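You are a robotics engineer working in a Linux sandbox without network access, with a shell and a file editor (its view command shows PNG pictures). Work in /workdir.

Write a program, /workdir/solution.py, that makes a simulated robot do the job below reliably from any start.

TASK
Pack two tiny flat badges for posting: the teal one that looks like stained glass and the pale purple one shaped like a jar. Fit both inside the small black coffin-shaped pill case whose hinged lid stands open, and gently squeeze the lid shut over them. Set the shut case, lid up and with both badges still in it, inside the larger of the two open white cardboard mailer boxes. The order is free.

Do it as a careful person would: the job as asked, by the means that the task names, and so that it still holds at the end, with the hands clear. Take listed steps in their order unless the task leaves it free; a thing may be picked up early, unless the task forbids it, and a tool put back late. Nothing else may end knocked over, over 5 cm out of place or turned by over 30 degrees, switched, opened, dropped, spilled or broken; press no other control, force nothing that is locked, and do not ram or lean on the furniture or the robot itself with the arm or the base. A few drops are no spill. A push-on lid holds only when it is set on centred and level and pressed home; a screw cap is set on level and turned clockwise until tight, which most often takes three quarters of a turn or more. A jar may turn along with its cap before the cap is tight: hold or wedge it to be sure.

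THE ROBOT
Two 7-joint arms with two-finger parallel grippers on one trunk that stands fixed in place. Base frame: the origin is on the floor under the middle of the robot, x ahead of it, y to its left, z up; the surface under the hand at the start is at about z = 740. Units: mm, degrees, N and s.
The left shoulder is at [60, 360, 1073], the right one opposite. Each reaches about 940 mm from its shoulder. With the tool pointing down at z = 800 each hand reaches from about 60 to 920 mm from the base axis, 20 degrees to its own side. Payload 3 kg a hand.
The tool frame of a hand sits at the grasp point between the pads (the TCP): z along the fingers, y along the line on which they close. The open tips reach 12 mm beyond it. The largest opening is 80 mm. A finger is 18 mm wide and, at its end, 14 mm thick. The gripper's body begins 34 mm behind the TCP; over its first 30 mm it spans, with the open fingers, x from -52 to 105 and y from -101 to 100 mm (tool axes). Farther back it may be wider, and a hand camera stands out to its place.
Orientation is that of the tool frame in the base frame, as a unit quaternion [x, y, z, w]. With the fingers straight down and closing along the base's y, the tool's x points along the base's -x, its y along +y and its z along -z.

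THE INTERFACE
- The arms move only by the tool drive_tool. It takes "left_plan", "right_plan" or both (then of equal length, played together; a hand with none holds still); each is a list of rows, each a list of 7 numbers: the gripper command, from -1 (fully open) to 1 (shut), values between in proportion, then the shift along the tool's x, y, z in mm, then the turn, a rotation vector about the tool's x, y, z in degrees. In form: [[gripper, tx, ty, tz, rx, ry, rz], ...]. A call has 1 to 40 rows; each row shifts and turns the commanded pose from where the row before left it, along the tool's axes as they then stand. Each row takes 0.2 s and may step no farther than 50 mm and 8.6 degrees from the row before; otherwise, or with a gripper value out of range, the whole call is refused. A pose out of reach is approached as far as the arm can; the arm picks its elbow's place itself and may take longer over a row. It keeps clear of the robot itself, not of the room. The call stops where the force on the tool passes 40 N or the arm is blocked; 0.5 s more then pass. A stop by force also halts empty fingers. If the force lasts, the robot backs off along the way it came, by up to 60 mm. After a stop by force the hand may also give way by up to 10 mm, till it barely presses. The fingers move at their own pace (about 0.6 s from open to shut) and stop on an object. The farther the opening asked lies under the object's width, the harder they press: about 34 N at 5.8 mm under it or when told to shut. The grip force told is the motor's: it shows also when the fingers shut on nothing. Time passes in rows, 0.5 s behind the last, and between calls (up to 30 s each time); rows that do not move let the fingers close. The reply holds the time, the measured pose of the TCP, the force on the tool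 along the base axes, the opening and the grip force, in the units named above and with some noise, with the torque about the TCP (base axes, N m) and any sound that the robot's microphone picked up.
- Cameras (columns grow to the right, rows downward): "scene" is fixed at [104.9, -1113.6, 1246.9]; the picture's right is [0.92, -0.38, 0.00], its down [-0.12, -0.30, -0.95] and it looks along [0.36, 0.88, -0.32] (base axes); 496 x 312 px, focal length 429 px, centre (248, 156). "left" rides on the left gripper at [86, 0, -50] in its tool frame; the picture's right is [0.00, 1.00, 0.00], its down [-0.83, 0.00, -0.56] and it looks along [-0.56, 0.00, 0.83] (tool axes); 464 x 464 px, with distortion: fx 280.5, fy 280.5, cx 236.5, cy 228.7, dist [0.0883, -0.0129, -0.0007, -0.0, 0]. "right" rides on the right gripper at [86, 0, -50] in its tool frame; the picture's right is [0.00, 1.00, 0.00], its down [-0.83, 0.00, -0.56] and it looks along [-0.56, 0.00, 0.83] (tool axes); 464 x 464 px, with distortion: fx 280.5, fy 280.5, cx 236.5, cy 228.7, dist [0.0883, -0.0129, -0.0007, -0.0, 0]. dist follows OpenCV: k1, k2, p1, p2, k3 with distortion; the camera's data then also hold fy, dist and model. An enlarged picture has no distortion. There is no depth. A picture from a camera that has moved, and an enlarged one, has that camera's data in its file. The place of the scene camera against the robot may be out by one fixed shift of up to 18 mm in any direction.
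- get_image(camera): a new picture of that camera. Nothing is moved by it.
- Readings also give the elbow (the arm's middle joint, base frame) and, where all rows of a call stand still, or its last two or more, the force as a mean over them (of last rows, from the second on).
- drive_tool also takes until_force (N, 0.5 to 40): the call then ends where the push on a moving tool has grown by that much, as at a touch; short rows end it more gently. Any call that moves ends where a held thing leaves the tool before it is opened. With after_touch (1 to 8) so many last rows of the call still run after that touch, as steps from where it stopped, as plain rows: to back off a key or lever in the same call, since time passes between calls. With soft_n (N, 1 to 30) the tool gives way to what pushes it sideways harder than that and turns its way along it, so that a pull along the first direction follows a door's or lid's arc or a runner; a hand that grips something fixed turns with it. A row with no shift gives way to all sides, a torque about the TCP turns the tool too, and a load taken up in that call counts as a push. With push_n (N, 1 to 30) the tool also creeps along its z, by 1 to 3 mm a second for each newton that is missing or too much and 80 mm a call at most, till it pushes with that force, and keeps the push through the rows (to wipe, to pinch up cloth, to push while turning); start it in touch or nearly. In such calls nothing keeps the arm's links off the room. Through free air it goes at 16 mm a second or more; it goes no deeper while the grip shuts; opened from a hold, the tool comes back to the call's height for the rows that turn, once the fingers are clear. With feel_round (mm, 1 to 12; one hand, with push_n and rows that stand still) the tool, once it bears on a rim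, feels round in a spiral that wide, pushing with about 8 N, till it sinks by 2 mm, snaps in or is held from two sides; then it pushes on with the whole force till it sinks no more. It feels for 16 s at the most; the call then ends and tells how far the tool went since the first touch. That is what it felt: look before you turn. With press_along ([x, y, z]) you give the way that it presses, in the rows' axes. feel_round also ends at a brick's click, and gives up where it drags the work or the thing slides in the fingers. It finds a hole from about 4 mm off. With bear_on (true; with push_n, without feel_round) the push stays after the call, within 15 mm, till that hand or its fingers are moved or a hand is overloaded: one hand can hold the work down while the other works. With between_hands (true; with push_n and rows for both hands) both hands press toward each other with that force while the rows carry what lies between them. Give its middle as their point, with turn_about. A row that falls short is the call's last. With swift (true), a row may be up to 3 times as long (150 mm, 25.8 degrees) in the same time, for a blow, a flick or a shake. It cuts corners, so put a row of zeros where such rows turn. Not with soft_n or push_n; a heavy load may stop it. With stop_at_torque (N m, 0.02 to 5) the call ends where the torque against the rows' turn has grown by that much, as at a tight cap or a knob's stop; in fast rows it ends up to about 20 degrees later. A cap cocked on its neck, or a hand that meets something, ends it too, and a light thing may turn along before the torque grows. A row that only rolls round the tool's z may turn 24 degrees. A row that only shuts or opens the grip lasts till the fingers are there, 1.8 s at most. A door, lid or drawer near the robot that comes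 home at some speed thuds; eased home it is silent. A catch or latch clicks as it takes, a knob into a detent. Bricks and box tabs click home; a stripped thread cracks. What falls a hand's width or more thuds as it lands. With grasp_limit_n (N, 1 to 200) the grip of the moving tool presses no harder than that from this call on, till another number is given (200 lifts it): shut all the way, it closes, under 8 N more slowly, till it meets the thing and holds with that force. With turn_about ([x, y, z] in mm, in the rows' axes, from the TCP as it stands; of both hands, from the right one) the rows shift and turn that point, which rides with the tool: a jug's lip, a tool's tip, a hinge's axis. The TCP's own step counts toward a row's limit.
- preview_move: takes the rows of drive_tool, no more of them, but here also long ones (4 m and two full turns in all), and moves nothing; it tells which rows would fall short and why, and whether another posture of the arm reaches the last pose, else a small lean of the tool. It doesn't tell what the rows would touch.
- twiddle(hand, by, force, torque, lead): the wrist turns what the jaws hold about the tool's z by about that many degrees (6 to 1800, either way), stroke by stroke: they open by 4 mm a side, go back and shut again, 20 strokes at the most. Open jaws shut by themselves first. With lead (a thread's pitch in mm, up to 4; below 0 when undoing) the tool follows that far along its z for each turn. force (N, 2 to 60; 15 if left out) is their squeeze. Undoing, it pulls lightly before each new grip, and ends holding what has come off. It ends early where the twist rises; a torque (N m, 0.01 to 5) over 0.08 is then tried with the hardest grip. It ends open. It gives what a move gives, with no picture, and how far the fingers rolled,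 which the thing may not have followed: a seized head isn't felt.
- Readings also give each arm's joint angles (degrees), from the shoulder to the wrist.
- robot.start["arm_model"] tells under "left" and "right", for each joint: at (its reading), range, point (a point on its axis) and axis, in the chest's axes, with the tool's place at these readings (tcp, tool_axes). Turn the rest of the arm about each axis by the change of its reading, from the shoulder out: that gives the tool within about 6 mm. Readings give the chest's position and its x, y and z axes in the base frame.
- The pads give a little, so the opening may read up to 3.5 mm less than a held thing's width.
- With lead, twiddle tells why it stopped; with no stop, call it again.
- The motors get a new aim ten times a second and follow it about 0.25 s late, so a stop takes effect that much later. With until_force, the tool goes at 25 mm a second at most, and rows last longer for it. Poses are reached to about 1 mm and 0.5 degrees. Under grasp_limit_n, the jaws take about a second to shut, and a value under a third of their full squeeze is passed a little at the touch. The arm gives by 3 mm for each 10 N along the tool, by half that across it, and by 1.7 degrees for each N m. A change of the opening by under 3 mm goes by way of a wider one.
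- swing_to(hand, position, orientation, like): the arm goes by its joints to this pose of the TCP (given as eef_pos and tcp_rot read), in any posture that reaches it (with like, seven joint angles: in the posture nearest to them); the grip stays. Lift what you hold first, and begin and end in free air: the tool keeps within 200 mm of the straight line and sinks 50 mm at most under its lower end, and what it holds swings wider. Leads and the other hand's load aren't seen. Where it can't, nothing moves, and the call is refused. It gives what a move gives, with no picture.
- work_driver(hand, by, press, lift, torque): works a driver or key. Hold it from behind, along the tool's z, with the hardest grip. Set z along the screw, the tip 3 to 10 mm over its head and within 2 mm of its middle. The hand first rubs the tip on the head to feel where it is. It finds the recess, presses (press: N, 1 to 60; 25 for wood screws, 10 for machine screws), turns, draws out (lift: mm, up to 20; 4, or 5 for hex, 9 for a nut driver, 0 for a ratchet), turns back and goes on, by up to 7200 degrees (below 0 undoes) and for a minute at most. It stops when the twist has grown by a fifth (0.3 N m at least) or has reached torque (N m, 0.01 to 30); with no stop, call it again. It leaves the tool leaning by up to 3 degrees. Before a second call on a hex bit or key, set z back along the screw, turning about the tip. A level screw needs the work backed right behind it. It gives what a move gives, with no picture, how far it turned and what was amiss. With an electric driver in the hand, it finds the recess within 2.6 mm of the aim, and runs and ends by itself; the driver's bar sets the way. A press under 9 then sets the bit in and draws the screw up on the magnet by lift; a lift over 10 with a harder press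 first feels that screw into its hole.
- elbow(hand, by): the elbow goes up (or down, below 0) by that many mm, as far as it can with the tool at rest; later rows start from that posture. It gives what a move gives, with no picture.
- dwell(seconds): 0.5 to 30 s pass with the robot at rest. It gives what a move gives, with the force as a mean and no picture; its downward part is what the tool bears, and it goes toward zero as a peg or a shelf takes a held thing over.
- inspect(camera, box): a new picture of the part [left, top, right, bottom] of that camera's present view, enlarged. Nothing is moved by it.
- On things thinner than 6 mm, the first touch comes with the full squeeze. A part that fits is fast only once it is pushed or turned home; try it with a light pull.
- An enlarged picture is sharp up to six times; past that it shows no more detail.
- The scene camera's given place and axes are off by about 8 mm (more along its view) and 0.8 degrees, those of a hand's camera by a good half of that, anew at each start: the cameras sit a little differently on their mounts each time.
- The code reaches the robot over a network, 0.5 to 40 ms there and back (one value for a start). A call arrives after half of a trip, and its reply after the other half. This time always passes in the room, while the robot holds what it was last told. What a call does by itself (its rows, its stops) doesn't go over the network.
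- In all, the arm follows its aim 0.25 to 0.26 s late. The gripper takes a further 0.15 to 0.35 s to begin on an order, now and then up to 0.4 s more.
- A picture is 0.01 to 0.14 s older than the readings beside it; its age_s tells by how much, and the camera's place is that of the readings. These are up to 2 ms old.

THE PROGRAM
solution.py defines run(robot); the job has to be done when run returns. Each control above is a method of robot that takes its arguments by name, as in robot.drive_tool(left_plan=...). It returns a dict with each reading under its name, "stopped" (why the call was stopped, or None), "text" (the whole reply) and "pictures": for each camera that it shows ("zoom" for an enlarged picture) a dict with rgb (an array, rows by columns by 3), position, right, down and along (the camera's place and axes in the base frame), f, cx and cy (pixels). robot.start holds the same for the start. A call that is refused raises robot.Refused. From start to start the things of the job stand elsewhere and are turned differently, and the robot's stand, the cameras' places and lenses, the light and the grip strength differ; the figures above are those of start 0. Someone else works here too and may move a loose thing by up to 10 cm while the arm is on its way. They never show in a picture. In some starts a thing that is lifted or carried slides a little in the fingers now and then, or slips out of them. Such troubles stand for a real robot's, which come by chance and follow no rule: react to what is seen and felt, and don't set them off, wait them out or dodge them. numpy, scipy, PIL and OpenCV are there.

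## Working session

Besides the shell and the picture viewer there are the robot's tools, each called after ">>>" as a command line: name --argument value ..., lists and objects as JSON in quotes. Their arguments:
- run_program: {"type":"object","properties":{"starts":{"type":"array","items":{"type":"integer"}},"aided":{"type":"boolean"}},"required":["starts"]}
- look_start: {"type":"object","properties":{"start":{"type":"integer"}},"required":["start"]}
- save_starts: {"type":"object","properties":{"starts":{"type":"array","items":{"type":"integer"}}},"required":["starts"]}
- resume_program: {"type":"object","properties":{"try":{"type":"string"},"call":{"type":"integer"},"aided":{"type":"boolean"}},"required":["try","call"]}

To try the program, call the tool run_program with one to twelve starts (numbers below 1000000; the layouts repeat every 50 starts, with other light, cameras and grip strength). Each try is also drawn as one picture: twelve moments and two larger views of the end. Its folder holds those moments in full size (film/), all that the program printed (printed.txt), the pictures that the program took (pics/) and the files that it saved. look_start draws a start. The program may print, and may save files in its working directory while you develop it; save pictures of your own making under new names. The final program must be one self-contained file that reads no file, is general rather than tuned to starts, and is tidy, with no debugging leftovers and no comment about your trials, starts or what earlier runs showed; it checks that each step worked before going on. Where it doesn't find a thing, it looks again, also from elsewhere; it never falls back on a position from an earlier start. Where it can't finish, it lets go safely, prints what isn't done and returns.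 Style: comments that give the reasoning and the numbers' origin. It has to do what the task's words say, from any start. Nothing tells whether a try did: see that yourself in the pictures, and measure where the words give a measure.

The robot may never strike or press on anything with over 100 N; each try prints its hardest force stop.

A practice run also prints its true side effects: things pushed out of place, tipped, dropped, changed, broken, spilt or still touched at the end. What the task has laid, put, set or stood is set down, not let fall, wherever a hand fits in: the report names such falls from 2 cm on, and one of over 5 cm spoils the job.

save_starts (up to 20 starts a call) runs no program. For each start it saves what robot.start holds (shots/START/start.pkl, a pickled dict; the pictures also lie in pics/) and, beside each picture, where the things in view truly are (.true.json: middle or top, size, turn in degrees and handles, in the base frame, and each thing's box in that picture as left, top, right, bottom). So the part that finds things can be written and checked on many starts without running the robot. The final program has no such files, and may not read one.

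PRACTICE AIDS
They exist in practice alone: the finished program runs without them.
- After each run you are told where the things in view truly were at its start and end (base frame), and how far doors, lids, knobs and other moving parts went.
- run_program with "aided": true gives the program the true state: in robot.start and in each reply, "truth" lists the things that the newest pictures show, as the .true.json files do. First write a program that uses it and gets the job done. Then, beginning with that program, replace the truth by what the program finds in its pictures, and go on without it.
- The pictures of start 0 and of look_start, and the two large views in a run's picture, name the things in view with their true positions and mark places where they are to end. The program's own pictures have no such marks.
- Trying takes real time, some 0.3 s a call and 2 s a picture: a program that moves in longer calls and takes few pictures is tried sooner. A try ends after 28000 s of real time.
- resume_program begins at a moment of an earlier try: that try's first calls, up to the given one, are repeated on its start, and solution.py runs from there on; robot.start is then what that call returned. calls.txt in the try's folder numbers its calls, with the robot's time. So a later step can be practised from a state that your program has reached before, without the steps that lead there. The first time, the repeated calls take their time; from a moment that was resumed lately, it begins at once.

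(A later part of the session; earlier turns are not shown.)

```bash
cd /workdir && cat src/a_view.py src/b_map.py
```

```text
"""Pack two badges into the coffin pill case, shut it and set it into the large white mailer.

Both hand cameras first look the table over. Those pictures calibrate the cameras and give a
height map, against which every pose of a hand is checked. Each thing is measured again from
close by just before it is touched, and each step is checked before the next one begins.
Lengths are in mm, angles in degrees, forces in N.
"""
import copy
import itertools
from dataclasses import dataclass, replace
from functools import cached_property, lru_cache

import cv2
import numpy as np
from scipy import ndimage
from scipy.optimize import least_squares
from scipy.spatial import ConvexHull
from scipy.spatial.transform import Rotation

TABLE = 740.0  # given; a touch with the fingertips has the last word
UP = np.array([0.0, 0.0, 1.0])


class Stuck(Exception):
    """A step cannot be done as things stand; the text says why."""


# ---------------------------------------------------------------- geometry


def turn(axis, degrees):
    return cv2.Rodrigues(np.radians(degrees) * np.eye(3)["xyz".index(axis)])[0]


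def heading(yaw):
    return np.array([np.cos(np.radians(yaw)), np.sin(np.radians(yaw)), 0.0])


def bearing(vector):
    return float(np.degrees(np.arctan2(vector[1], vector[0])))


def wrapped(degrees, period=360.0):
    return (degrees + period / 2) % period - period / 2


def pointing_down(yaw, pitch=0.0, roll=0.0):
    """Tool axes with the fingers down. At yaw 0 they close along the base's y and the camera
    is on the robot's side; a pitch of 34 makes the camera look straight down."""
    return turn("z", yaw) @ np.diag([-1.0, 1.0, -1.0]) @ turn("y", pitch) @ turn("x", roll)


def placed(points, spot):
    """Points of a thing's own frame in the base frame. A spot begins (x, y, z of its foot, yaw)."""
    return np.asarray(points, float) @ turn("z", spot[3]).T + spot[:3]


def prism(outline, low, high):
    return np.array([(x, y, z) for z in (low, high) for x, y in outline], float)


def block(xs, ys, zs):
    return np.array(list(itertools.product(xs, ys, zs)), float)


# The hand in its tool frame, from the given sizes and from pictures of it.
TIP = 12.3  # the fingertips lie this far beyond the TCP
PAD = 14.6  # thickness of a finger's end
CAMERA_AT = np.array([86.0, 0.0, -50.0])


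def finger_blocks(gap):
    """Each finger as three blocks (x, y and z ranges), for it widens from its end upward."""
    return [
        ((-wide, wide), (side * gap / 2, side * (gap / 2 + thick)), zs)
        for side in (-1, 1)
        for wide, thick, zs in ((8.8, PAD, (-5, TIP)), (11, 20, (-13, -5)), (11, 26, (-34, -13)))
    ]


def hand_blocks(gap):
    body = ((-21, 21), (-101, 101), (-103, -34))
    motor = ((-52, -21), (-16, 16), (-80, -44))
    stalk = ((21, 73), (-13, 13), (-100, -65))
    camera = [((73, 100), (-13, 13), (-82, -47)), ((100, 110), (-13, 13), (-82, -60))]
    return finger_blocks(gap) + [body, motor, stalk] + camera


# ---------------------------------------------------------------- pictures


class Grid:
    """Square cells on a level plane: rows run along x, columns along y."""

    def __init__(self, low, high, cell):
        self.cell = cell
        self.first = np.array(low[:2], float) + cell / 2
        self.shape = tuple(int(round((b - a) / cell)) for a, b in zip(low[:2], high[:2]))

    @classmethod
    def around(cls, middle, reach, cell):
        return cls(np.array(middle[:2]) - reach, np.array(middle[:2]) + reach, cell)

    def index(self, points):
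        return (np.asarray(points)[..., :2] - self.first) / self.cell

    def point(self, index):
        return self.first + np.asarray(index, float) * self.cell

    def read(self, layer, points):
        index = np.clip(np.rint(self.index(points)).astype(int), 0, np.array(self.shape) - 1)
        return layer[index[..., 0], index[..., 1]]

    def covered(self, parts):
        """The cells under convex parts."""
        mask = np.zeros(self.shape, np.uint8)
        for part in parts:
            corners = np.rint(self.index(part)[:, ::-1] * 16).astype(np.int32)
            cv2.fillConvexPoly(mask, cv2.convexHull(corners), 1, shift=4)
        return mask > 0


class View:
    """A picture of a hand camera, undistorted, with the place that it was taken from."""

    def __init__(self, picture, mount, tcp, axes, gap):
        self.tcp, self.axes, self.gap = tcp, axes, gap
        self.told_place = np.array(picture["position"], float)
        told_axes = np.column_stack([picture[key] for key in ("right", "down", "along")])
        self.told_axes = Rotation.from_matrix(told_axes).as_matrix()
        # The given centre counts from the picture's edge, OpenCV's from the first pixel's middle.
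        self.lens = np.array([[picture["f"], 0, picture["cx"] - 0.5],
                              [0, picture.get("fy", picture["f"]), picture["cy"] - 0.5],
                              [0, 0, 1]])
        self.size = picture["rgb"].shape[1::-1]
        maps = cv2.initUndistortRectifyMap(self.lens, np.array(picture.get("dist", [0.0] * 5)),
                                           None, self.lens, self.size, cv2.CV_32FC1)
        self.rgb = cv2.remap(picture["rgb"], *maps, cv2.INTER_CUBIC, borderMode=cv2.BORDER_REPLICATE)
        self.grey = self.rgb.mean(axis=2, dtype=np.float32)
        self.framed = cv2.remap(np.ones(self.grey.shape, np.uint8), *maps, cv2.INTER_NEAREST) > 0
        self.remount(mount)
        self.mask_fingers()

    def remount(self, mount):
        """mount: how the camera truly sits, as a shift and a turn in its own axes. A camera's
        pictures share it, so that a later correction of the shift holds for all of them."""
        self.mount = mount
        self.look = self.told_axes @ Rotation.from_rotvec(mount[3:], degrees=True).as_matrix()

    @property
    def place(self):
        return self.told_place + self.told_axes @ self.mount[:3]

    def mask_fingers(self):
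        self.clear = self.framed.copy()
        for ranges in finger_blocks(self.gap):
            self.hide(block(*ranges))

    def hide(self, tool_points):
        """Leave out the pixels behind a convex thing that rides with the tool."""
        self.clear &= ~self.silhouette([tool_points @ self.axes.T + self.tcp])

    def silhouette(self, parts):
        """The pixels that show convex parts, and 2 mm round them."""
        mask = np.zeros(self.clear.shape, np.uint8)
        for part in parts:
            corners = self.project((part[:, None] + block(*[(-2, 2)] * 3)).reshape(-1, 3))
            cv2.fillConvexPoly(mask, cv2.convexHull(np.rint(corners).astype(np.int32)), 1)
        return mask > 0

    def project(self, points):
        seen = (np.asarray(points, float) - self.place) @ self.look @ self.lens.T
        return seen[..., :2] / np.maximum(seen[..., 2:], 1.0)

    def rays(self, pixels):
        rays = np.column_stack([pixels, np.ones(len(pixels))]) @ np.linalg.inv(self.lens).T @ self.look.T
        return rays / np.linalg.norm(rays, axis=1, keepdims=True)

    def shadow(self, points, z):
        """Where points seem to lie on the level z, seen from here."""
        rays = np.asarray(points, float) - self.place
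        return self.place + rays * (z - self.place[2]) / rays[:, 2:]

    def shows(self, points):
        columns, rows = np.rint(self.project(np.atleast_2d(points))).astype(int).T
        inside = (columns >= 0) & (rows >= 0) & (columns < self.size[0]) & (rows < self.size[1])
        return inside & self.clear[rows * inside, columns * inside]

    def mm_per_pixel(self, point):
        return float((np.asarray(point) - self.place) @ self.look[:, 2]) / self.lens[0, 0]

    def plane(self, grid, z, axes=np.eye(3), origin=np.zeros(3)):
        """The homography from the cells of grid, on the level z of some frame, to pixels."""
        cells = np.array([[0, grid.cell, grid.first[0]], [grid.cell, 0, grid.first[1]], [0, 0, z]])
        cells = axes @ cells
        cells[:, 2] += origin - self.place
        return self.lens @ self.look.T @ cells

    def flatten(self, layer, grid, z, outside=0, how=cv2.INTER_LINEAR, **frame):
        """A layer of this picture as it would look from straight above if all lay on level z."""
        return cv2.warpPerspective(layer, self.plane(grid, z, **frame), grid.shape[::-1],
                                   flags=how | cv2.WARP_INVERSE_MAP, borderValue=(outside,) * 4)

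    def flat_clear(self, grid, z):
        return self.flatten(self.clear.astype(np.uint8), grid, z, how=cv2.INTER_NEAREST) > 0


def blurred(layer, sigma):
    return cv2.GaussianBlur(np.asarray(layer, np.float32), (0, 0), sigma)


def disc(radius):
    return cv2.getStructuringElement(cv2.MORPH_ELLIPSE, (2 * int(round(radius)) + 1,) * 2)


def grown(mask, radius):
    return cv2.dilate(mask.astype(np.uint8), disc(radius)) > 0


def calibrate(views):
    """The true mount of a hand camera, which is off by up to 11 mm: the one with which the
    rays through matching spots of its pictures meet. None if the pictures share too little."""
    sift = cv2.SIFT_create(nfeatures=900, contrastThreshold=0.02, enable_precise_upscale=True)
    found = [sift.detectAndCompute(view.grey.astype(np.uint8), view.clear.astype(np.uint8))
             for view in views]
    pairs = []
    for i, j in itertools.combinations(range(len(views)), 2):
        if min(len(found[i][0]), len(found[j][0])) > 5:
            matches = [best for best, second in cv2.BFMatcher().knnMatch(found[i][1], found[j][1], k=2)
                       if best.distance < 0.75 * second.distance]
            if len(matches) > 5:
                pairs.append((views[i], np.array([found[i][0][m.queryIdx].pt for m in matches]),
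                              views[j], np.array([found[j][0][m.trainIdx].pt for m in matches])))

    def misses(mount):
        """By how many pixels each two rays miss each other, and at what height."""
        for view in views:
            view.remount(mount)
        miss, height = [np.zeros(0)], [np.zeros(0)]
        for a, pixels_a, b, pixels_b in pairs:
            ray_a, ray_b, base = a.rays(pixels_a), b.rays(pixels_b), b.place - a.place
            across = np.cross(ray_a, ray_b)
            square = np.maximum((across ** 2).sum(axis=1), 1e-12)
            far_a = (np.cross(base, ray_b) * across).sum(axis=1) / square
            far_b = (np.cross(base, ray_a) * across).sum(axis=1) / square
            miss.append(across @ base / np.sqrt(square) / np.hypot(far_a, far_b) * a.lens[0, 0])
            height.append(a.place[2] + ray_a[:, 2] * far_a)
        return np.concatenate(miss), np.concatenate(height)

    mount = np.zeros(6)
    pull = np.array([0.05] * 3 + [0.4] * 3)  # weakly toward the told mount
    for gate, noise in ((20.0, 3.0), (3.0, 0.5), (1.2, 0.3)):
        miss, height = misses(mount)
        good = (np.abs(miss) < gate) & (height > TABLE - 20) & (height < TABLE + 160)
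        if good.sum() < 80:
            return None
        mount = least_squares(lambda m: np.r_[misses(m)[0][good], m * pull], mount,
                              loss="cauchy", f_scale=noise).x
    for view in views:
        view.remount(mount)
        view.mask_fingers()
    return mount


def outline_of(view, parts, common):
    """Points all along the outline of convex parts in a picture: of what they cover together,
    or of what they have in common. Gives the mix of the parts' corners that makes each point,
    and the outward direction there."""
    corners = view.project(np.vstack(parts))
    starts = np.cumsum([0] + [len(part) for part in parts])
    hulls = [start + cv2.convexHull(corners[start:end].astype(np.float32), returnPoints=False).ravel()
             for start, end in zip(starts, starts[1:])]
    sides = []
    for hull in hulls:
        step = corners[np.roll(hull, -1)] - corners[hull]
        length = np.maximum(np.linalg.norm(step, axis=1), 1e-9)
        sides.append((length, step[:, ::-1] * [1, -1] / length[:, None]))
    spacing = max(1.5, sum(length.sum() for length, _ in sides) / 260)
    slit = 3 / view.mm_per_pixel(parts[0].mean(axis=0))  # narrower gaps between parts don't show
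    mixes, normals = [], []
    for own, (hull, (length, outward)) in enumerate(zip(hulls, sides)):
        along = np.arange(spacing / 2, length.sum(), spacing)
        side = np.searchsorted(np.cumsum(length), along)
        share = 1 - (np.cumsum(length)[side] - along) / length[side]
        mix = np.zeros((len(side), len(corners)))
        mix[np.arange(len(side)), hull[side]] = 1 - share
        mix[np.arange(len(side)), np.roll(hull, -1)[side]] += share
        keep = np.ones(len(side), bool)
        for other, out in itertools.product(set(range(len(parts))) - {own}, (0, 0 if common else slit)):
            probes = mix @ corners + out * outward[side]
            beyond = ((probes[:, None] - corners[hulls[other]]) * sides[other][1]).sum(axis=2)
            keep &= (beyond.max(axis=1) < 0) == common
        mixes.append(mix[keep])
        normals.append(outward[side][keep])
    return np.vstack(mixes), np.vstack(normals)


def fit_outline(parts_at, start, trust, views, shade, step, reaches, common=False):
    """Move a model until its outline lies on the pictures' edges.

    parts_at(values) gives the model's convex parts; trust tells how far each value may be off
    at the start. shade(view) is a layer that falls by at least step from inside the outline to
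    outside it. reaches (mm) are how far to look for that edge, round by round. Gives the values
    and the share of the outline that has such an edge within 0.8 mm (or 1.2 pixels) of it.
    """
    start, trust = np.array(start, float), np.array(trust, float)
    change, values, support = np.zeros(len(start)), start, 0.0
    layers = [blurred(shade(view), max(0.6, view.lens[0, 0] / 900)) for view in views]
    for reach in reaches:
        parts = parts_at(values)
        corners = np.vstack(parts)
        edges, count = [], 0
        for view, layer in zip(views, layers):
            mix, normal = outline_of(view, parts, common)
            shown = view.shows(mix @ corners)
            if shown.sum() < 10:
                continue
            mix, normal = mix[shown], normal[shown]
            scale = view.mm_per_pixel(corners.mean(axis=0))
            pace = max(0.5, 0.2 / scale)  # pixels between samples; a fall is taken over 6 of them
            half = int(np.ceil(max(reach / scale, 2.0) / pace))
            offsets = pace * np.arange(-half - 3, half + 4)
            pixels = view.project(mix @ corners)
            lines = (pixels[:, None] + offsets[:, None] * normal[:, None]).astype(np.float32)
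            profile = cv2.remap(layer, lines, None, cv2.INTER_LINEAR, borderMode=cv2.BORDER_REPLICATE)
            fall = profile[:, :-6] - profile[:, 6:]
            peak = np.clip(fall.argmax(axis=1), 1, 2 * half - 1)
            before, at, after = (fall[np.arange(len(peak)), peak + k] for k in (-1, 0, 1))
            fine = np.clip((after - before) / np.maximum(4 * at - 2 * (before + after), 1e-6), -1, 1)
            target = pixels + (pace * (peak - half + fine))[:, None] * normal
            good = at > step
            edges.append((view, mix[good], normal[good], target[good], scale / max(0.8, 1.2 * scale)))
            count += len(good)
        if not count:
            return values, 0.0

        def misses(trial):
            points = np.vstack(parts_at(trial))
            return np.concatenate([((view.project(mix @ points) - target) * normal).sum(axis=1) * unit
                                   for view, mix, normal, target, unit in edges])

        change = least_squares(lambda c: np.r_[misses(start + c * trust), 0.3 * c], change,
                               loss="cauchy", f_scale=max(0.4, reach / 4), max_nfev=12).x
        values = start + change * trust
        support = (np.abs(misses(values)) < 1).sum() / count
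    return values, support


# ---------------------------------------------------------------- the height map


def table_coloured(view):
    """Pixels that may show the bare table: its grey, in light or shade, under any colour cast."""
    rgb = blurred(view.rgb, 1.0) + 4
    grey = rgb.mean(axis=2)
    bright = np.percentile(grey[view.clear], 90)
    tint = np.log(rgb / grey[..., None])
    pale = view.clear & (grey > 0.5 * bright) & (grey < 250) & (np.abs(tint).max(axis=2) < 0.2)
    cast = np.median(tint[pale], axis=0) if pale.sum() > 500 else np.zeros(3)
    neutral = (np.abs(tint - cast).max(axis=2) < 0.11) | (rgb.min(axis=2) > 235)
    return neutral & (grey > 0.25 * bright)


class HeightMap:
    """How high things stand on the table, and where it is bare.

    Where the pictures, laid on a level, agree in their fine detail, a surface lies on that level.
    Space in front of such a surface, or in front of table-coloured pixels, is free. All else is
    taken as solid, so plain dark things come out too large rather than too small.
    The parts named as loose are looked through: they are going to be moved.
    """

    grid = Grid((240, -600), (960, 420), 2.0)  # all of the table that the arms reach
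    levels = np.arange(TABLE - 2, TABLE + 160, 3.0)

    def __init__(self, views, loose):
        grid, levels = self.grid, self.levels
        agreement = self.agreement(views, loose)
        depths, votes, seen = [], 0, 0
        for view in views:
            through = view.silhouette(loose)
            coloured = table_coloured(view) | through
            best = np.where(through, 1, 0.15).astype(np.float32)
            depth = np.where(coloured, TABLE, 2000).astype(np.float32)
            for z, layer in zip(levels, agreement):
                score = cv2.warpPerspective(layer, view.plane(grid, z), view.size)
                depth[score > best] = z
                best = np.maximum(best, score)
            depths.append(np.where(view.clear, depth, np.float32(3000)))
            clear = view.flat_clear(grid, TABLE)
            votes = votes + clear * view.flatten(coloured.astype(np.float32), grid, TABLE + 1)
            seen = seen + clear
        bare = cv2.medianBlur((votes > np.maximum(0.4 * seen, 1.5)).astype(np.uint8), 5) > 0
        # Nothing stands between the robot and the table's front edge, where the bare table sets in.
        share = bare.sum(axis=1) / np.maximum((seen > 1).sum(axis=1), 100)
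        front = np.argmax(np.convolve(np.r_[np.zeros(10), share], [1] * 10 + [-1] * 10, "valid")) + 3

        self.top = np.full(grid.shape, TABLE, np.float32)
        self.edges = np.zeros_like(agreement)
        below = np.ones(grid.shape, bool)
        for k, z in enumerate(levels[1:], 1):
            free, watched = np.zeros((2, *grid.shape), np.uint8)
            for view, depth in zip(views, depths):
                behind = view.flatten(depth, grid, z, 3000, cv2.INTER_NEAREST)
                free += behind < z - 3.1
                watched += behind < 3000
            solid = free < np.maximum(1, 0.3 * watched)
            solid[:front] = False
            self.edges[k] = np.maximum(agreement[k], 0) * solid
            # What neither shows detail nor rests on something is a blind spot in mid-air.
            below = solid & (grown(below, 1) | (agreement[k] > 0.15))
            self.top[below] = z
        self.top = cv2.medianBlur(self.top, 5)  # specks under 6 mm across are grain
        # So are thin low streaks within 36 mm of the parts looked through: the rims of their shadows.
        thick = ndimage.binary_opening(~bare | (self.top > TABLE + 5), disc(3))
        streaks = grown(grid.covered(loose), 18) & ~thick & (self.top < TABLE + 15)
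        self.top[streaks], bare[streaks] = TABLE, True
        # Plain white card looks like the table, but is ringed by its own high edge.
        ring = grown(self.top > TABLE + 30, 5)
        ringed = grown(ndimage.binary_fill_holes(ring) & ~ring, 6)
        self.top[ringed] = np.maximum(self.top, cv2.dilate(self.top, disc(30)).clip(0, TABLE + 75))[ringed]
        self.bare = bare & (self.top < TABLE + 5)
        self.bare[:front] = False

    def agreement(self, views, loose):
        """For each level and cell, the mean correlation of all pairs of pictures, less what
        so few pictures would reach by chance."""
        details = []
        for view in views:
            log = np.log(blurred(view.rgb, 0.7) + 25)
            grey = log.mean(axis=2)
            detail = np.dstack([grey, (log[..., 0] - log[..., 2]) / 2, log[..., 1] - grey])
            usable = ~grown(~view.clear | view.silhouette(loose), 6)
            details.append(np.dstack([detail - blurred(detail, 3.0), usable]).astype(np.float32))
        layers = []
        for z in self.levels:
            total = np.zeros((*self.grid.shape, 3), np.float32)
            own, count = np.zeros((2, *self.grid.shape), np.float32)
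            for view, detail in zip(views, details):
                flat = view.flatten(detail, self.grid, z)
                usable, flat = flat[..., 3] > 0.99, flat[..., :3]
                power = np.einsum("ijk,ijk->ij", flat, flat)
                gain = usable / np.sqrt(blurred(power, 1.8) + 0.03 ** 2)  # 0.03 is above the grain
                total += flat * gain[..., None]
                own += power * gain ** 2
                count += usable
            mean = (np.einsum("ijk,ijk->ij", total, total) - own) / np.maximum(count * (count - 1), 1)
            layers.append(blurred(mean, 1.8) * (count >= 3) - 0.7 / np.maximum(count, 1))
        return np.array(layers, np.float32)
```

```bash
cd /workdir && cat src/c_find.py
```

```text
# ---------------------------------------------------------------- the pill case

# Measured by triangulation from close pictures. In the case's frame +y points to the coffin's
# head and +x to its front, the side with the catch; the hinge runs along the back of the leg.
CASE_OUTLINE = np.array([(-10.2, -45.9), (10.7, -43.4), (20.6, 19.3),
                         (10.6, 46.4), (-9.3, 44.1), (-22.2, 8.3)])
CASE_CAVITY = np.array([(-7.8, -43.1), (8.5, -41.2), (18.0, 19.1),
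                        (8.9, 43.7), (-7.5, 41.8), (-19.6, 8.1)])
CASE_FLOOR, CASE_RIM, CASE_TOP = 3.0, 15.3, 20.4
HINGE_AT, HINGE_AXIS = np.array([-11.5, -38.1, 15.1]), heading(101.6)
LID_OPEN = 115.0  # the hinge's stop


def case_parts(case):
    """The corners of the tray and of the lid; case is (x, y, z, yaw, angle of the lid)."""
    swing = Rotation.from_rotvec(-case[4] * HINGE_AXIS, degrees=True).as_matrix()
    lid = (prism(CASE_OUTLINE, CASE_RIM + 0.2, CASE_TOP) - HINGE_AT) @ swing.T + HINGE_AT
    return [placed(prism(CASE_OUTLINE, 0, CASE_RIM), case), placed(lid, case)]


def darkness(view, point):
    """0 for the ground's grey round point, 1 for black. The case's glossy walls mirror the table
    at a third of its brightness; on this scale they count as mostly dark."""
    grid = Grid.around(point, 75, 3.0)
    near = view.flatten(view.grey, grid, point[2])[view.flat_clear(grid, point[2])]
    ground = max(np.percentile(near if len(near) > 100 else view.grey, 75), 20)
    return (np.log(2 / (np.maximum(view.grey / ground, 0.15) + 1)) / np.log(2 / 1.15)).astype(np.float32)


def case_shows(views, case):
    """The share of the case's outline at this spot that is darker 2 mm inside than 2 mm outside.
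    It is over a half where the case is, even in the hand's shadow, and by chance a third at most."""
    parts, darker, count = case_parts(case), 0, 0
    for view in views:
        mix, normal = outline_of(view, parts, False)
        points = mix @ np.vstack(parts)
        pixels, out = view.project(points), normal * 2 / view.mm_per_pixel(case[:3])
        inner, outer = cv2.remap(blurred(darkness(view, case), 0.7), np.float32([pixels - out, pixels + out]),
                                 None, cv2.INTER_LINEAR)
        shown = view.shows(points)
        darker += np.sum((inner > 0.3) & (inner > outer + 0.1) & shown)
        count += max(shown.sum(), len(points) / 3)
    return darker / count


def fit_case(views, guess, reaches=(4, 2.5, 1.5)):
    """The case's place from its black outline, and how well the pictures bear it out: over 0.55
    in poor light and over 0.8 in good, but under 0.5 for an outline that is 5 mm off or more."""
    case, support = fit_outline(case_parts, guess, (8, 8, 0, 8, 0), views,
                                lambda view: darkness(view, guess), 0.1, reaches)
    return case, (support + case_shows(views, case)) / 2


def nearest_views(views, point, count):
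    showing = [view for view in views if view.shows(point + block((-40, 40), (-40, 40), [0])).all()]
    return sorted(showing, key=lambda view: np.linalg.norm(view.place - point))[:count]


def match_case(views, middle, reach, lid):
    """The place within reach of middle where the case's silhouette stands out best."""
    cell, half, rim = 2.0, 90, middle[2] + CASE_RIM
    grid, stamp = Grid.around(middle, reach + half, cell), Grid.around(middle, half, cell)
    layers = [view.flatten(darkness(view, middle) * view.clear, grid, rim) for view in views]
    best = (-np.inf, None)
    for yaw in range(0, 360, 10):
        parts, total = case_parts(np.r_[middle, yaw, lid]), 0
        for view, layer in zip(views, layers):
            inside = stamp.covered([view.shadow(part, rim) for part in parts])
            ring = grown(inside, 4) & ~inside
            pattern = (inside / inside.sum() - ring / ring.sum()).astype(np.float32)
            total = total + cv2.matchTemplate(layer, pattern, cv2.TM_CCORR)
        if total.max() > best[0]:
            shift = np.array(np.unravel_index(total.argmax(), total.shape)) * cell - reach
            best = (total.max(), np.r_[middle[:2] + shift, middle[2], yaw, lid])
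    return best[1]


def find_case(views, lids, near=None, floor=TABLE):
    """The likeliest place of the case, anywhere or within 120 mm of near, and its fit_case score."""
    grid = HeightMap.grid if near is None else Grid.around(near, 120, 2.0)
    total, count = 0, 0
    for view in views:
        clear = view.flat_clear(grid, floor + CASE_RIM)
        layer = -np.log(view.grey + 20)
        total = total + clear * view.flatten(layer - np.median(layer[view.clear]), grid, floor + CASE_RIM)
        count = count + clear
    dark = total / np.maximum(count, 1)
    # A dark patch some 50 mm across, with lighter surroundings.
    patch = (blurred(dark, 6) - blurred(dark, 20)) * (count >= min(3, len(views)))
    peaks = np.argwhere((patch == ndimage.maximum_filter(patch, 25)) & (patch > 0.1))
    fits = [(None, 0.0)]
    for peak in sorted(peaks, key=lambda p: -patch[tuple(p)])[:8]:
        middle = np.r_[grid.point(peak), floor]
        if close := nearest_views(views, middle, 4):
            fits += [fit_case(close, match_case(close, middle, 44, lid), (9, 5, 3, 1.5)) for lid in lids]
    return max(fits, key=lambda fit: fit[1])


# ---------------------------------------------------------------- the mailer

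# The larger mailer's inside, from close pictures. The smaller one is only 62 wide and 30 deep.
BOX_LENGTH, BOX_WIDTH, BOX_DEPTH = 155.5, 103.7, 66.0
BOX_FLAP = 46.0  # length of the dust flaps on its short walls
FLAP_LEANS = {-1: 35.0, 1: 6.0}  # how far they lean outward, at the -x and the +x end


def rectangle(length, width, z):
    return np.array([(-1, -1, 0), (1, -1, 0), (1, 1, 0), (-1, 1, 0)]) * [length / 2, width / 2, 0] + z * UP


def box_parts(box):
    """The floor and the inner edge of the rim; box is (x, y, z of its floor, yaw of its length)."""
    return [placed(rectangle(BOX_LENGTH, BOX_WIDTH, up), box) for up in (0, BOX_DEPTH)]


def brownness(view):
    rgb = view.rgb.astype(np.float32) + 12
    return np.log(rgb[..., 0] / rgb[..., 2])


def fit_box(views, guess, reaches=(8, 4, 2, 1.5)):
    """The box's place from what shows of its brown floor between its white walls."""
    return fit_outline(box_parts, guess, (8, 8, 2, 5), views, brownness, 0.15, reaches, common=True)


def find_box(views, heights):
    """The large mailer: a rim of its size in the height map, white, round a brown floor."""
    grid = heights.grid
    levels = (heights.levels > TABLE + BOX_DEPTH - 6) & (heights.levels < TABLE + BOX_DEPTH + 45)
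    edges, zs = heights.edges[levels], heights.levels[levels]
    stamp, guesses = Grid.around((0, 0), 101, grid.cell), []
    for yaw in range(0, 180, 3):
        outer, inner = (stamp.covered([placed(rectangle(BOX_LENGTH + more, BOX_WIDTH + more, 0), (0, 0, 0, yaw))])
                        for more in (6, -4))
        rim = (outer & ~inner).astype(np.float32)
        score = cv2.filter2D(edges.max(axis=0), -1, rim / rim.sum(), borderType=cv2.BORDER_CONSTANT)
        for peak in np.argwhere((score == ndimage.maximum_filter(score, 21)) & (score > 0.1)):
            guesses.append((score[tuple(peak)], *grid.point(peak), yaw, np.argwhere(rim) + peak - 50))
    tried, best = [], (0.5, None)
    for _, x, y, yaw, cells in sorted(guesses, key=lambda guess: -guess[0]):
        if len(tried) == 8 or any(np.hypot(x - a, y - b) < 15 and abs(wrapped(yaw - c, 180)) < 15
                                  for a, b, c in tried):
            continue
        tried.append((x, y, yaw))
        rows, columns = np.clip(cells, 0, np.array(grid.shape) - 1).T
        rim = zs[edges[:, rows, columns].sum(axis=1).argmax()]
        close = nearest_views(views, np.array([x, y, rim]), 4)
        if close:
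            box, support = fit_box(close, (x, y, rim - BOX_DEPTH, yaw))
            if support > best[0]:
                best = (support, box)
    if best[1] is None:
        return None
    return max(best[1], best[1] + [0, 0, 0, 180], key=lambda box: flap_contrast(views, box))


def holds_case(box, view):
    """Whether the red cross on top of the case's lid shows over the mailer's brown floor.
    It has some 350 square mm, and red outdoes green in it twice as much as in the floor."""
    grid, z = Grid.around(box, 100, 1.0), box[2] + CASE_TOP
    red, green, blue = cv2.split(log_colours(view, grid, z))
    cross = (red > green + 0.7) & (blue > green - 0.2) & view.flat_clear(grid, z)
    return np.sum(cross & grid.covered(box_parts(box))) > 90


def flap_tip(end):
    """The free edge of the dust flap on one end, in the box's frame."""
    out, up = BOX_FLAP * heading(90 - FLAP_LEANS[end])[:2]
    return block([end * (BOX_LENGTH / 2 + out)], (-BOX_WIDTH / 2, BOX_WIDTH / 2), [BOX_DEPTH + up])


def flap_contrast(views, box):
    """How clearly the pictures show the free edge of the far-leaning flap where box has it."""
    total = 0.0
    for view in nearest_views(views, box[:3] + BOX_DEPTH * UP, 8):
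        pixels = view.project(placed(np.linspace(*flap_tip(-1), 30)[3:-3], box))
        normal = (pixels[-1] - pixels[0])[::-1] * [1, -1] / np.linalg.norm(pixels[-1] - pixels[0])
        strips = np.float32([pixels + out * normal for out in np.arange(-3.5, 4)])
        colours = cv2.remap(np.log(blurred(view.rgb, 0.6) + 20), strips, None, cv2.INTER_LINEAR)
        steps = np.linalg.norm(colours[3:] - colours[:-3], axis=2)
        total += min(np.percentile(steps, 25, axis=1).max(), 0.25)  # a weak edge in all beats a strong one
    return total


def box_ends():
    """The short walls and their flaps with the 80 mm behind them, in the box's frame."""
    plates = []
    for end in FLAP_LEANS:
        rim = block([end * BOX_LENGTH / 2], (-BOX_WIDTH / 2, BOX_WIDTH / 2), [BOX_DEPTH])
        plates += [np.vstack([rim, rim - BOX_DEPTH * UP]), np.vstack([rim, flap_tip(end)])]
    return [np.vstack([plate, plate + [80 * np.sign(plate[0, 0]), 0, 0]]) for plate in plates]


# ---------------------------------------------------------------- the badges

TEAL, JAR, BACK = "teal badge", "jar badge", "plain dark back of either"
# Their colours against the table's, as logarithms, and by how much light and camera change them:
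# brightness, green over red, blue over green, and the scatter of red over blue. The last is large
# for the teal badge's teal and orange panes, the third for the jar's lavender.
BADGE_COLOUR = {TEAL: ((-0.52, 0.04, -0.095, 0.17), (0.28, 0.06, 0.07, 0.11)),
                JAR: ((-0.09, -0.01, 0.14, 0.035), (0.25, 0.04, 0.06, 0.04)),
                BACK: ((-1.1, 0.0, 0.0, 0.03), (0.45, 0.1, 0.1, 0.08))}


def badge_parts(badge):
    """Both are 24 long and 19 wide: one an oval 3 thick, the other an octagon 2 thick."""
    return [placed(block((-12, 12), (-9.5, 9.5), (0, 3)), badge)]


def log_colours(view, grid, z):
    """The picture laid on the level z, smoothed so that near and far pictures come out alike."""
    scale = (view.place[2] - z) / view.lens[0, 0]
    return np.log(view.flatten(blurred(view.rgb, 0.5 * grid.cell / scale), grid, z) + 15)


def unlikeness(kind, colours, cell):
    """How far the 16 mm disc round each cell is from a badge's colours; under 1 it may be one."""
    weights = disc(8 / cell) / disc(8 / cell).sum()
    red, green, blue = cv2.split(cv2.filter2D(colours, -1, weights))
    square = cv2.filter2D((colours[..., 0] - colours[..., 2]) ** 2, -1, weights)
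    scatter = np.sqrt(np.maximum(square - (red - blue) ** 2, 0))
    usual, leeway = BADGE_COLOUR[kind]
    seen = np.dstack([(red + green + blue) / 3, green - red, blue - green, scatter])
    return np.sqrt((((seen - usual) / leeway) ** 4).sum(axis=2))


def measure_badge(view, near, floor):
    """The place of the badge within 8 mm of near, and how cleanly it stands out (1 at best).
    Its print and its edge are fine detail; the table and the shadows on it have none."""
    cell = 0.5
    grid = Grid.around(near, 28, cell)
    points = grid.point(np.indices(grid.shape).transpose(1, 2, 0))
    radius = np.linalg.norm(points - near[:2], axis=2)
    colours = log_colours(view, grid, floor + 1.2)
    fine = max(1.2, 1.5 * view.mm_per_pixel(np.r_[near[:2], floor]))
    detail = blurred(np.linalg.norm(colours - blurred(colours, fine / cell), axis=2), 0.6 / cell)
    busy = detail > max(0.45 * np.percentile(detail[radius < 12], 70), 0.03)  # 0.03 is above the grain
    busy = ndimage.binary_fill_holes(cv2.morphologyEx(np.uint8(busy), cv2.MORPH_CLOSE, disc(2.5 / cell)))
    inside, ring = radius < 10.5, (radius > 14.5) & (radius < 18)
    score = cv2.filter2D(busy.astype(np.float32), -1, inside / inside.sum() - ring / ring.sum())
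    score = blurred(score, 1 / cell) * (radius < 8)
    middle = points[np.unravel_index(score.argmax(), score.shape)]
    patch = busy & (np.linalg.norm(points - middle, axis=2) < 15.5)
    patch = points[ndimage.binary_opening(patch, disc(3 / cell))]
    if len(patch) < 10:
        return np.r_[middle, floor, 0], 0.0
    # Seen at a slant, the badge's 2.5 mm side adds to its length toward the camera.
    slant = (middle - view.place[:2]) / (view.place[2] - floor) * 2.5
    spread = np.cov(patch.T) - 2.6 * np.outer(slant, slant) / max(np.linalg.norm(slant), 1e-6)
    return np.r_[patch.mean(axis=0), floor, bearing(np.linalg.eigh(spread)[1][:, 1])], score.max()


def find_badge(views, kind, near=None, possible=lambda spot: True):
    """Where the pictures best show this badge on the table, anywhere or within 180 mm of near;
    else None."""
    cell, floor = 2.0, TABLE
    grid = HeightMap.grid if near is None else Grid.around(near, 180, cell)
    sightings = []
    for view in views:
        ground = cv2.medianBlur(view.flatten(view.rgb, grid, floor + 1), 31).astype(np.float32)
        unlike = unlikeness(kind, log_colours(view, grid, floor + 1) - np.log(ground + 15), cell)
        unlike[grown(~view.flat_clear(grid, floor), 12 / cell)] = np.inf
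        labels, count = ndimage.label(unlike < 1.3)
        patches = sorted(range(1, count + 1), key=lambda label: -np.sum(labels == label))
        centres = map(grid.point, ndimage.center_of_mass(unlike < 1.3, labels, patches))
        for centre in itertools.islice(filter(possible, centres), 4):
            badge, score = measure_badge(view, centre, floor)
            # A badge mostly gets over 0.65 here, and the corners of other things 0.3.
            if (merit := score - 0.4 * grid.read(unlike, badge)) > 0.42:
                sightings.append(np.r_[badge, merit])
    if not sightings:
        return None
    sightings = np.array(sightings)
    together = np.linalg.norm(sightings[:, None, :2] - sightings[:, :2], axis=2) < 4
    group = sightings[together[np.argmax(together @ sightings[:, 4])]]
    if group[:, 4].sum() < 0.84:  # two sightings, or a very clear one
        return None
    yaw = np.angle(np.exp(2j * np.radians(group[:, 3])).sum(), deg=True) / 2
    return np.r_[np.median(group[:, :3], axis=0), yaw]


def change(before, after, gone):
    """How much each pixel differs from an earlier picture from the same spot, from 0 to 1.
    Parts that are known to be gone are painted out of the earlier one."""
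    emptied = cv2.inpaint(before.rgb, before.silhouette(gone).astype(np.uint8), 3, cv2.INPAINT_TELEA)
    onto = after.plane(HeightMap.grid, TABLE) @ np.linalg.inv(before.plane(HeightMap.grid, TABLE))
    emptied = cv2.warpPerspective(emptied, onto, after.size, borderMode=cv2.BORDER_REPLICATE)
    old, new = (np.log(blurred(rgb, 1) + 15) for rgb in (emptied, after.rgb))
    old += blurred(np.clip(new - old, -0.3, 0.3), 25)  # the exposure differs
    # Shadows come and go: they take up to half the light, of all colours alike.
    old += np.clip((new - old).mean(axis=2, keepdims=True), -0.7, 0.7)
    beyond = np.maximum(new - cv2.dilate(old, disc(1)), cv2.erode(old, disc(1)) - new)
    return np.minimum(np.linalg.norm(np.maximum(beyond, 0), axis=2) / 0.3, 1)


def find_fallen(earlier, gone, views, known, heights):
    """A badge that lies on some low thing: a spot of its size that is new since the earlier
    pictures and is none of the known parts. None if there is no such spot."""
    grid, total, count = heights.grid, 0, 0
    points = np.dstack([grid.point(np.indices(grid.shape).transpose(1, 2, 0)), heights.top])
    for before, after in zip(earlier, views):
        pixels = after.project(points).astype(np.float32)
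        usable = cv2.remap(np.float32(after.clear & ~grown(after.silhouette(known), 4)), pixels, None,
                           cv2.INTER_NEAREST)
        total += usable * cv2.remap(change(before, after, gone), pixels, None, cv2.INTER_LINEAR)
        count += usable
    changed = total / np.maximum(count, 2)
    radius = np.linalg.norm(np.indices((27, 27)) - 13, axis=0) * grid.cell
    inside, ring = radius < 9, (radius > 17) & (radius < 25)
    score = cv2.filter2D(changed, -1, inside / inside.sum() - ring / ring.sum())
    score *= ~heights.bare & (heights.top < TABLE + 60)
    if score.max() < 0.4:
        return None
    peak = points[np.unravel_index(score.argmax(), score.shape)]
    patch = points[(changed > 0.5) & (np.linalg.norm(points[..., :2] - peak[:2], axis=2) < 16)]
    floor = max(np.median(patch[:, 2]) - 2, TABLE + 3)  # the map shows the badge's top
    return np.r_[patch[:, :2].mean(axis=0), floor, bearing(np.linalg.eigh(np.cov(patch[:, :2].T))[1][:, 1])]


def lies_in(case, kind, view):
    """Whether the case's black tray shows this badge's own colour. Some 110 square mm of the one
    are teal and 230 of the other lavender; glare on the empty tray is neither."""
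    grid, z = Grid.around(case, 70, 0.5), case[2] + CASE_FLOOR + 3
    colours, clear = log_colours(view, grid, z), view.flat_clear(grid, z)
    tray = grid.covered([placed(prism(CASE_CAVITY, 0, 0), case)]) & clear
    if not tray.any():
        return False
    light = colours.mean(axis=2)
    colours -= np.median(colours[clear & (light >= np.median(light[clear]))], axis=0)
    (red, green, blue), light = cv2.split(colours), colours.mean(axis=2)
    if kind == TEAL:
        return np.sum(tray & (green > red + 0.2) & (light > -1.3)) * grid.cell ** 2 > 30
    return np.sum(tray & (blue > green + 0.08) & (red > green - 0.04) & (light > -0.9)) * grid.cell ** 2 > 60
```

```bash
cd /workdir && cat src/d_plan.py
```

```text
# ---------------------------------------------------------------- poses and room

# From the arm's model: the last joint's axis lies 207 mm behind the TCP, the wrist 88 mm beside
# it, and the wrist stays between 205 and 719 mm from the shoulder. By swinging its elbow aside
# the arm can make do with 35 mm less, though not from every posture.
WRIST_BEHIND, WRIST_BESIDE, ARM_FOLDED, ARM_LENGTH, ELBOW_PLAY = 207.0, 88.0, 205.0, 719.0, 35.0
HOVER = 77.0  # this far above a grip, the camera's axis meets the thing
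LOW_HOVER = 30.0  # the fingertips are still clear of the case's rim


@dataclass(frozen=True)
class Pose:
    """A pose of a hand: its TCP, the angles of pointing_down, and the fingers' opening."""

    tcp: np.ndarray
    yaw: float = 0.0
    pitch: float = 0.0
    roll: float = 0.0
    gap: float = 80.0

    @cached_property
    def axes(self):
        return pointing_down(self.yaw, self.pitch, self.roll)

    def points(self, tool_points):
        return tool_points @ self.axes.T + self.tcp

    def at(self, spot):
        """This pose, which is given in a thing's own frame, when the thing stands at spot."""
        return replace(self, tcp=placed(self.tcp, spot), yaw=self.yaw + spot[3])

    def raised(self, by):
        return replace(self, tcp=self.tcp + by * UP)

    def at_height(self, z):
        return self.raised(z - self.tcp[2])

    def upright(self):
        """The pose with the fingers straight down and the wrist where it is."""
        return Pose(self.tcp - WRIST_BEHIND * self.axes[:, 2] * [1, 1, 0], self.yaw, gap=self.gap)

    def mixed(self, other, share):
        """The pose that share of the way to other, with other's opening."""
        return Pose(*[(1 - share) * getattr(self, key) + share * getattr(other, key)
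                      for key in ("tcp", "yaw", "pitch", "roll")], other.gap)

    def steps(self, goal, length):
        """Poses on the straight way to goal, at most length and 8 degrees (a row's limit) apart."""
        swing = sum(abs(getattr(goal, key) - getattr(self, key)) for key in ("yaw", "pitch", "roll"))
        count = max(1, int(np.ceil(max(np.linalg.norm(goal.tcp - self.tcp) / length, swing / 8))))
        return [self.mixed(goal, (k + 1) / count) for k in range(count)]


def way_through(poses):
    return [pose for a, b in zip(poses, poses[1:]) for pose in a.steps(b, 15)]


def camera_at(place, yaw, pitch):
    return Pose(place - pointing_down(yaw, pitch) @ CAMERA_AT, yaw, pitch)


def filled(ranges):
    """Points all through a block, 8 mm apart across and 18 along the fingers."""
    return block(*[np.linspace(a, b, int(np.ceil(abs(b - a) / pitch)) + 1)
                   for (a, b), pitch in zip(ranges, (8, 8, 18))])


@lru_cache(maxsize=None)
def hand_points(gap):
    return np.vstack([filled(ranges) for ranges in hand_blocks(gap)])


def distance_to(part):
    """A function that tells how far points are from a convex part; it errs on the near side."""
    faces = np.unique(ConvexHull(part).equations.round(4), axis=0)
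    return lambda points: (points @ faces[:, :3].T + faces[:, 3]).max(axis=1)


class Room:
    """How much room there is beside the things of the height map, and round some loose parts."""

    def __init__(self, heights):
        self.grid, self.levels, self.solids, self.floor = heights.grid, heights.levels, [], TABLE
        # The map is good to 3 mm in height.
        self.free = np.array([self.inside(heights.top <= z - 3) for z in self.levels]
                             + [np.full(self.grid.shape, 100)], np.uint8)
        self.table, self.low = self.inside(heights.bare), self.inside(heights.top < TABLE + 30)
        self.free[0] = self.table

    def inside(self, mask):
        return np.minimum(cv2.distanceTransform(mask.astype(np.uint8), cv2.DIST_L2, 5) * self.grid.cell, 100)

    def beside(self, parts, floor=TABLE):
        """This room with those parts in it, for work on a surface at the height floor."""
        room = copy.copy(self)
        room.solids, room.floor = self.solids + [distance_to(part) for part in parts], floor
        return room

    def around(self, points):
        # The map cannot tell what is under 7 mm high from print or shadow. Only what comes
        # right down to the table has to keep off all of that.
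        level = np.searchsorted(self.levels, np.maximum(points[:, 2], self.floor + 11)) - 1
        level[points[:, 2] > self.levels[-1] + 6] = -1
        level[points[:, 2] < TABLE + 2.8] = 0
        rows, columns = np.clip(np.rint(self.grid.index(points)).astype(int), 0,
                                np.array(self.grid.shape) - 1).T
        room = float(self.free[level, rows, columns].min())
        return min([room] + [solid(points).min() for solid in self.solids if room > 0])

    def clearance(self, *poses):
        return min(self.around(pose.points(hand_points(round(pose.gap)))) for pose in poses)


# ---------------------------------------------------------------- ways to do each step


@dataclass(frozen=True)
class Way:
    """The poses that a step takes, in the frame of the thing handled, and points on the lines
    of sight that it needs. The drawback counts against the way's room, in mm."""

    drawback: float
    poses: tuple
    sight: np.ndarray = None

    def at(self, spot):
        return [pose.at(spot) for pose in self.poses]


def tip_at(point, yaw, pitch=0.0, roll=0.0, gap=80.0, across=0.0):
    """The pose with the fingertips at point: their middle, or the spot so far across from it."""
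    return Pose(point - pointing_down(yaw, pitch, roll) @ [0, across, TIP], yaw, pitch, roll, gap)


def standing(point, yaw, pitch, gap):
    """The pose with the fingertips over point and their lower edge on its level."""
    return tip_at(point + 8.8 * abs(np.sin(np.radians(pitch))) * UP, yaw, pitch, gap=gap)


def badge_ways():
    """Square across its width a badge holds; gripped askew, it can shoot out of the fingers.
    A slight lean lifts the camera or the motor over a tall neighbour."""
    rim = np.array([13 * heading(angle) + 5 * UP for angle in range(0, 360, 45)])
    for yaw, askew, pitch, gap in itertools.product((0, 180), (0, -15, 15), (0, -5, 5), (38, 29)):
        pose = standing(np.zeros(3), yaw + askew, pitch, gap)
        sight = np.linspace(rim, pose.raised(LOW_HOVER).points(CAMERA_AT), 16).reshape(-1, 3)
        yield Way(abs(askew) / 5 + abs(pitch) / 2 + (38 - gap) / 3, (pose,), sight)


def nudge_ways():
    """The shut fingers on top of a badge. Held flat, they may overlap it by a third only;
    leaning far, to get under an overhang, they must have their lower edge on it."""
    stands = [*itertools.product((0, -4, 4), (0, -6, 6, -11, 11)), *itertools.product((-15, -28), (8, 2))]
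    for yaw, (pitch, off) in itertools.product(range(0, 360, 15), stands):
        yield Way(abs(pitch) / 2 + abs(off), (standing(off * heading(yaw) + 2.5 * UP, yaw, pitch, 0),))


def squeezing(side, gap, out=0.0):
    """The hand astride the open case and rolled by 25 degrees: the low finger backs the front
    wall 8 mm above the table, the high one folds the lid over and ends on top of it."""
    return tip_at(np.array([20.0, 15.0, 8.0]) + out * heading(5), 5 - 90 * side, 0, 25 * side, gap,
                  side * gap / 2)


def hook_ways():
    """One finger of the open hand in the widest part of the tray, where it fits at any yaw.
    The gripper's body then reaches only 54 mm beyond it."""
    tray, lid = map(distance_to, case_parts((0, 0, 0, 0, LID_OPEN)))
    for yaw, side, roll, pitch in itertools.product(range(0, 360, 15), (1, -1), (0, 12), (0, -15)):
        pose = tip_at(np.array([-1.0, 10.0, 9.0]), yaw, pitch, side * roll, 80, side * (40 + PAD / 2))
        other_finger = pose.points(filled(finger_blocks(80)[0 if side > 0 else 3]))
        if lid(pose.points(hand_points(80))).min() > 4 and tray(other_finger).min() > 10:
            yield Way(roll / 4 - pitch / 4, (pose,))


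BADGE_WAYS, NUDGE_WAYS = list(badge_ways()), list(nudge_ways())
# The fingers close along the case, where they have room to let go; from the front the camera sees in.
LAY_WAYS = [Way(drawback, (tip_at(np.array([-0.2, 6.0, CASE_FLOOR]), yaw, gap=26),))
            for drawback, yaw in ((0, 178), (4, -2))]
# Coming down 4.5 mm out, the fingertips pass the front rim and the lid's edge with 3.5 to spare.
SQUEEZE_WAYS = [Way(0, (squeezing(side, 80, 4.5), squeezing(side, 56), squeezing(side, 32)))
                for side in (1, -1)]
# One pad lies flat on the front wall of the leg, the other meets the back shoulder right opposite.
LIFT_WAYS = [Way(0, (tip_at(np.array([-2.1, 5.1, 10.0]), yaw, gap=58),)) for yaw in (81, -99)]
# Inside the tray the fingers would jam at an opening of 52. At 44 they have 4 mm of play at each
# narrow end, and steer it. Their tips stay 9.5 mm up, clear of two badges.
CAGE_WAYS = [Way(drawback, (tip_at(np.array([-0.7, 3.0, 9.5]), yaw, gap=6),
                            tip_at(np.array([0.6, 1.0, 9.5]), yaw, gap=44)))
             for drawback, yaw in ((0, 180), (2, 0))]
HOOK_WAYS = list(hook_ways())
# The shut fingers on the middle of the shut lid: the pads hold it better than the table does.
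PRESS_WAYS = [Way(0, (tip_at(np.array([-1.0, 4.0, CASE_TOP]), yaw, gap=0),)) for yaw in range(0, 360, 15)]


def open_ways(ways, spot, hands, room, margin=5.0):
    """Each (score, hand, way) that can be done with that margin when the thing is at spot."""
    for way in ways:
        poses = way.at(spot)
        able = [hand for hand in hands if hand.reaches(*poses, spare=5 + margin)]
        if not able or (clearance := room.clearance(*poses)) < margin:
            continue
        if way.sight is None or room.around(placed(way.sight, spot)) >= min(margin, 6):
            # The first 6 mm of room count threefold, and more than 16 make a way no better.
            score = min(clearance, 16) + 2 * min(clearance, 6) - way.drawback
            yield from ((score, hand, way) for hand in able)


def is_open(*arguments):
    return next(open_ways(*arguments), None) is not None


def spots_round(spot, reach, turns, room, spare):
    """Spots on the table with spare mm of it bare all round, the nearest first; a degree of turn
    counts as half a mm."""
    steps = np.arange(-reach, reach + 1, 8.0)
    moves = block(steps, steps, turns)
    moves = moves[room.grid.read(room.table, spot[:2] + moves[:, :2]) > spare]
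    for dx, dy, dyaw in moves[np.argsort(np.hypot(*moves.T[:2]) + np.abs(moves[:, 2]) / 2)]:
        yield np.r_[spot[0] + dx, spot[1] + dy, TABLE, spot[3] + dyaw, spot[4:]]


def along(outline, pace):
    """Points all along a closed outline."""
    ends = zip(outline, np.roll(outline, -1, axis=0))
    return np.vstack([np.linspace(a, b, int(np.linalg.norm(b - a) / pace) + 2) for a, b in ends])


CASE_FOOT = along(prism(CASE_OUTLINE, 0, 0)[:6], 6.0)


def stow_ways(box, load, slid, hand):
    """Each (score, pose in the box's frame) that sets the held case into the box.

    The gripper's body is longer than the box, so it comes to rest across the rim, with the case
    1 cm over the floor. Camera and motor then have to fit between the two flaps.
    """
    ends = [distance_to(plate) for plate in box_ends()]
    points = np.vstack([hand_points(46), load.shape + [slid, 0, 0]])
    for yaw, pitch, shift in itertools.product((0, 180), (0, 3, 6, 9), range(-32, 33, 2)):
        pose = Pose(np.array([shift, 0.0, 0.0]), yaw, pitch, gap=46)
        pose = pose.raised(BOX_DEPTH - pose.points(block((-21, 21), [0], [-34]))[:, 2].min())
        spare = min(hand.spare_reach(pose.at(box).raised(up)) for up in (0, 150))
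        if spare > 2 and (room := min(end(pose.points(points)).min() for end in ends)) > 0:
            yield room + min(spare, 12) / 3 - pitch / 5, pose


def play(pose, direction):
    """How far the fingertips that stand in the tray at pose go in a direction before they meet its
    wall; both are given in the case's frame."""
    walls = ConvexHull(CASE_CAVITY).equations
    tips = pose.points(np.vstack([block(xs, ys, [TIP]) for xs, ys, _ in finger_blocks(pose.gap)[::3]]))
    gaps = -(tips[tips[:, 2] < CASE_RIM, :2] @ walls[:, :2].T + walls[:, 2])
    closing = np.maximum(walls[:, :2] @ direction[:2], 1e-6)
    return min((gaps[(gaps > 0).all(axis=1)] / closing).ravel(), default=0.0)


def plan_drag(case, options, room, turns, will_do):
    """How to slide the case over bare table to the nearest spot that will do, by one of the options
    (hand, way): that option, the spots on the way and how far the hand leads them; or None."""
    lid = along(case_parts((0, 0, 0, 0, case[4]))[1][:6], 12.0)
    # Where it stands the map may show less room than the 4 mm asked for on the way.
    foot_room = min(room.around(placed(CASE_FOOT, case)), 4)
    lid_room = min(room.around(placed(lid, case)), 4)
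    for goal in spots_round(case, 176, turns, room, 26) if options else ():
        futile = np.linalg.norm((goal - case)[:4] * [1, 1, 0, 0.5]) < 15  # lost in the case's own turning
        if futile or room.around(placed(CASE_FOOT, goal)) < 8 or not will_do(goal):
            continue
        course = bearing(goal - case)
        for via in ((case + goal) / 2, np.r_[goal[:3], case[3:]]):
            track = np.vstack([np.linspace(case, via, 12), np.linspace(via, goal, 12)])
            if all(room.around(placed(CASE_FOOT, spot)) >= foot_room
                   and room.around(placed(lid, spot)) >= lid_room for spot in track):
                for hand, way in options:
                    lead = np.r_[heading(course), 0, 0] * play(way.poses[-1], heading(course - goal[3]))
                    poses = [way.poses[-1].at(spot) for spot in (case + lead / 2, *track + lead)]
                    if hand.reaches(*poses) and room.clearance(*poses) >= 4:
                        return hand, way, (via, goal), lead
    return None


def plan_nudge(badge, options, room, packers):
    """The stroke, by one of the options (hand, way), that leaves a badge easiest to take, and best
    by one of the packers: that option and the goal, or None. A badge lags behind the fingertips
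    by a tenth of the way, so that it would be left behind by strokes much over 30 mm."""
    hands = {hand for hand, _ in options} | set(packers)

    def worth(goal):
        scores = [score + 10 * (hand in packers) for score, hand, _ in open_ways(BADGE_WAYS, goal, hands, room, 6)]
        # Where one stroke is not enough, it should gain room and turn the badge square to the hand.
        askew = min(abs(wrapped(way.at(badge)[0].yaw - goal[3], 180)) for _, way in options)
        return (max(scores, default=0) + room.around(goal[None, :3]) / 5 - askew / 10
                - abs(goal[3] - badge[3]) / 30)

    least = min(room.around(badge[None, :3]), 10)
    goals = spots_round(badge, 24, (0, -12, 12, -25, 25, -40, 40, -60, 60), room, 14) if options else ()
    for goal in sorted(goals, key=worth, reverse=True):
        track = np.linspace(badge, goal, 8)
        for hand, way in options if room.around(track[:, :3]) >= least and np.any(goal != badge) else ():
            poses = [way.at(spot)[0] for spot in track]
            if hand.reaches(*poses) and all(room.clearance(pose) >= 2 for pose in poses[::-1]):
                return hand, way, goal
    return None


def detour(room, start, end):
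    """A corner for the way from start to end that keeps a load over low ground, where it can be
    picked up again if it slips: each mm over tall things counts tenfold."""
    def cost(via):
        legs = [np.linspace(a, b, 25) for a, b in ((start[:2], via), (via, end[:2]))]
        return sum(np.linalg.norm(leg[-1] - leg[0]) * (1 + 9 * np.mean(room.grid.read(room.low, leg) < 30))
                   for leg in legs)

    across = (end - start)[1::-1] * [1, -1]
    return min((start[:2] + ahead * (end - start)[:2] + aside * across for ahead in (0.5, 0.2, 0.35, 0.65, 0.8)
                for aside in np.arange(-0.5, 0.51, 0.05)), key=cost)
```

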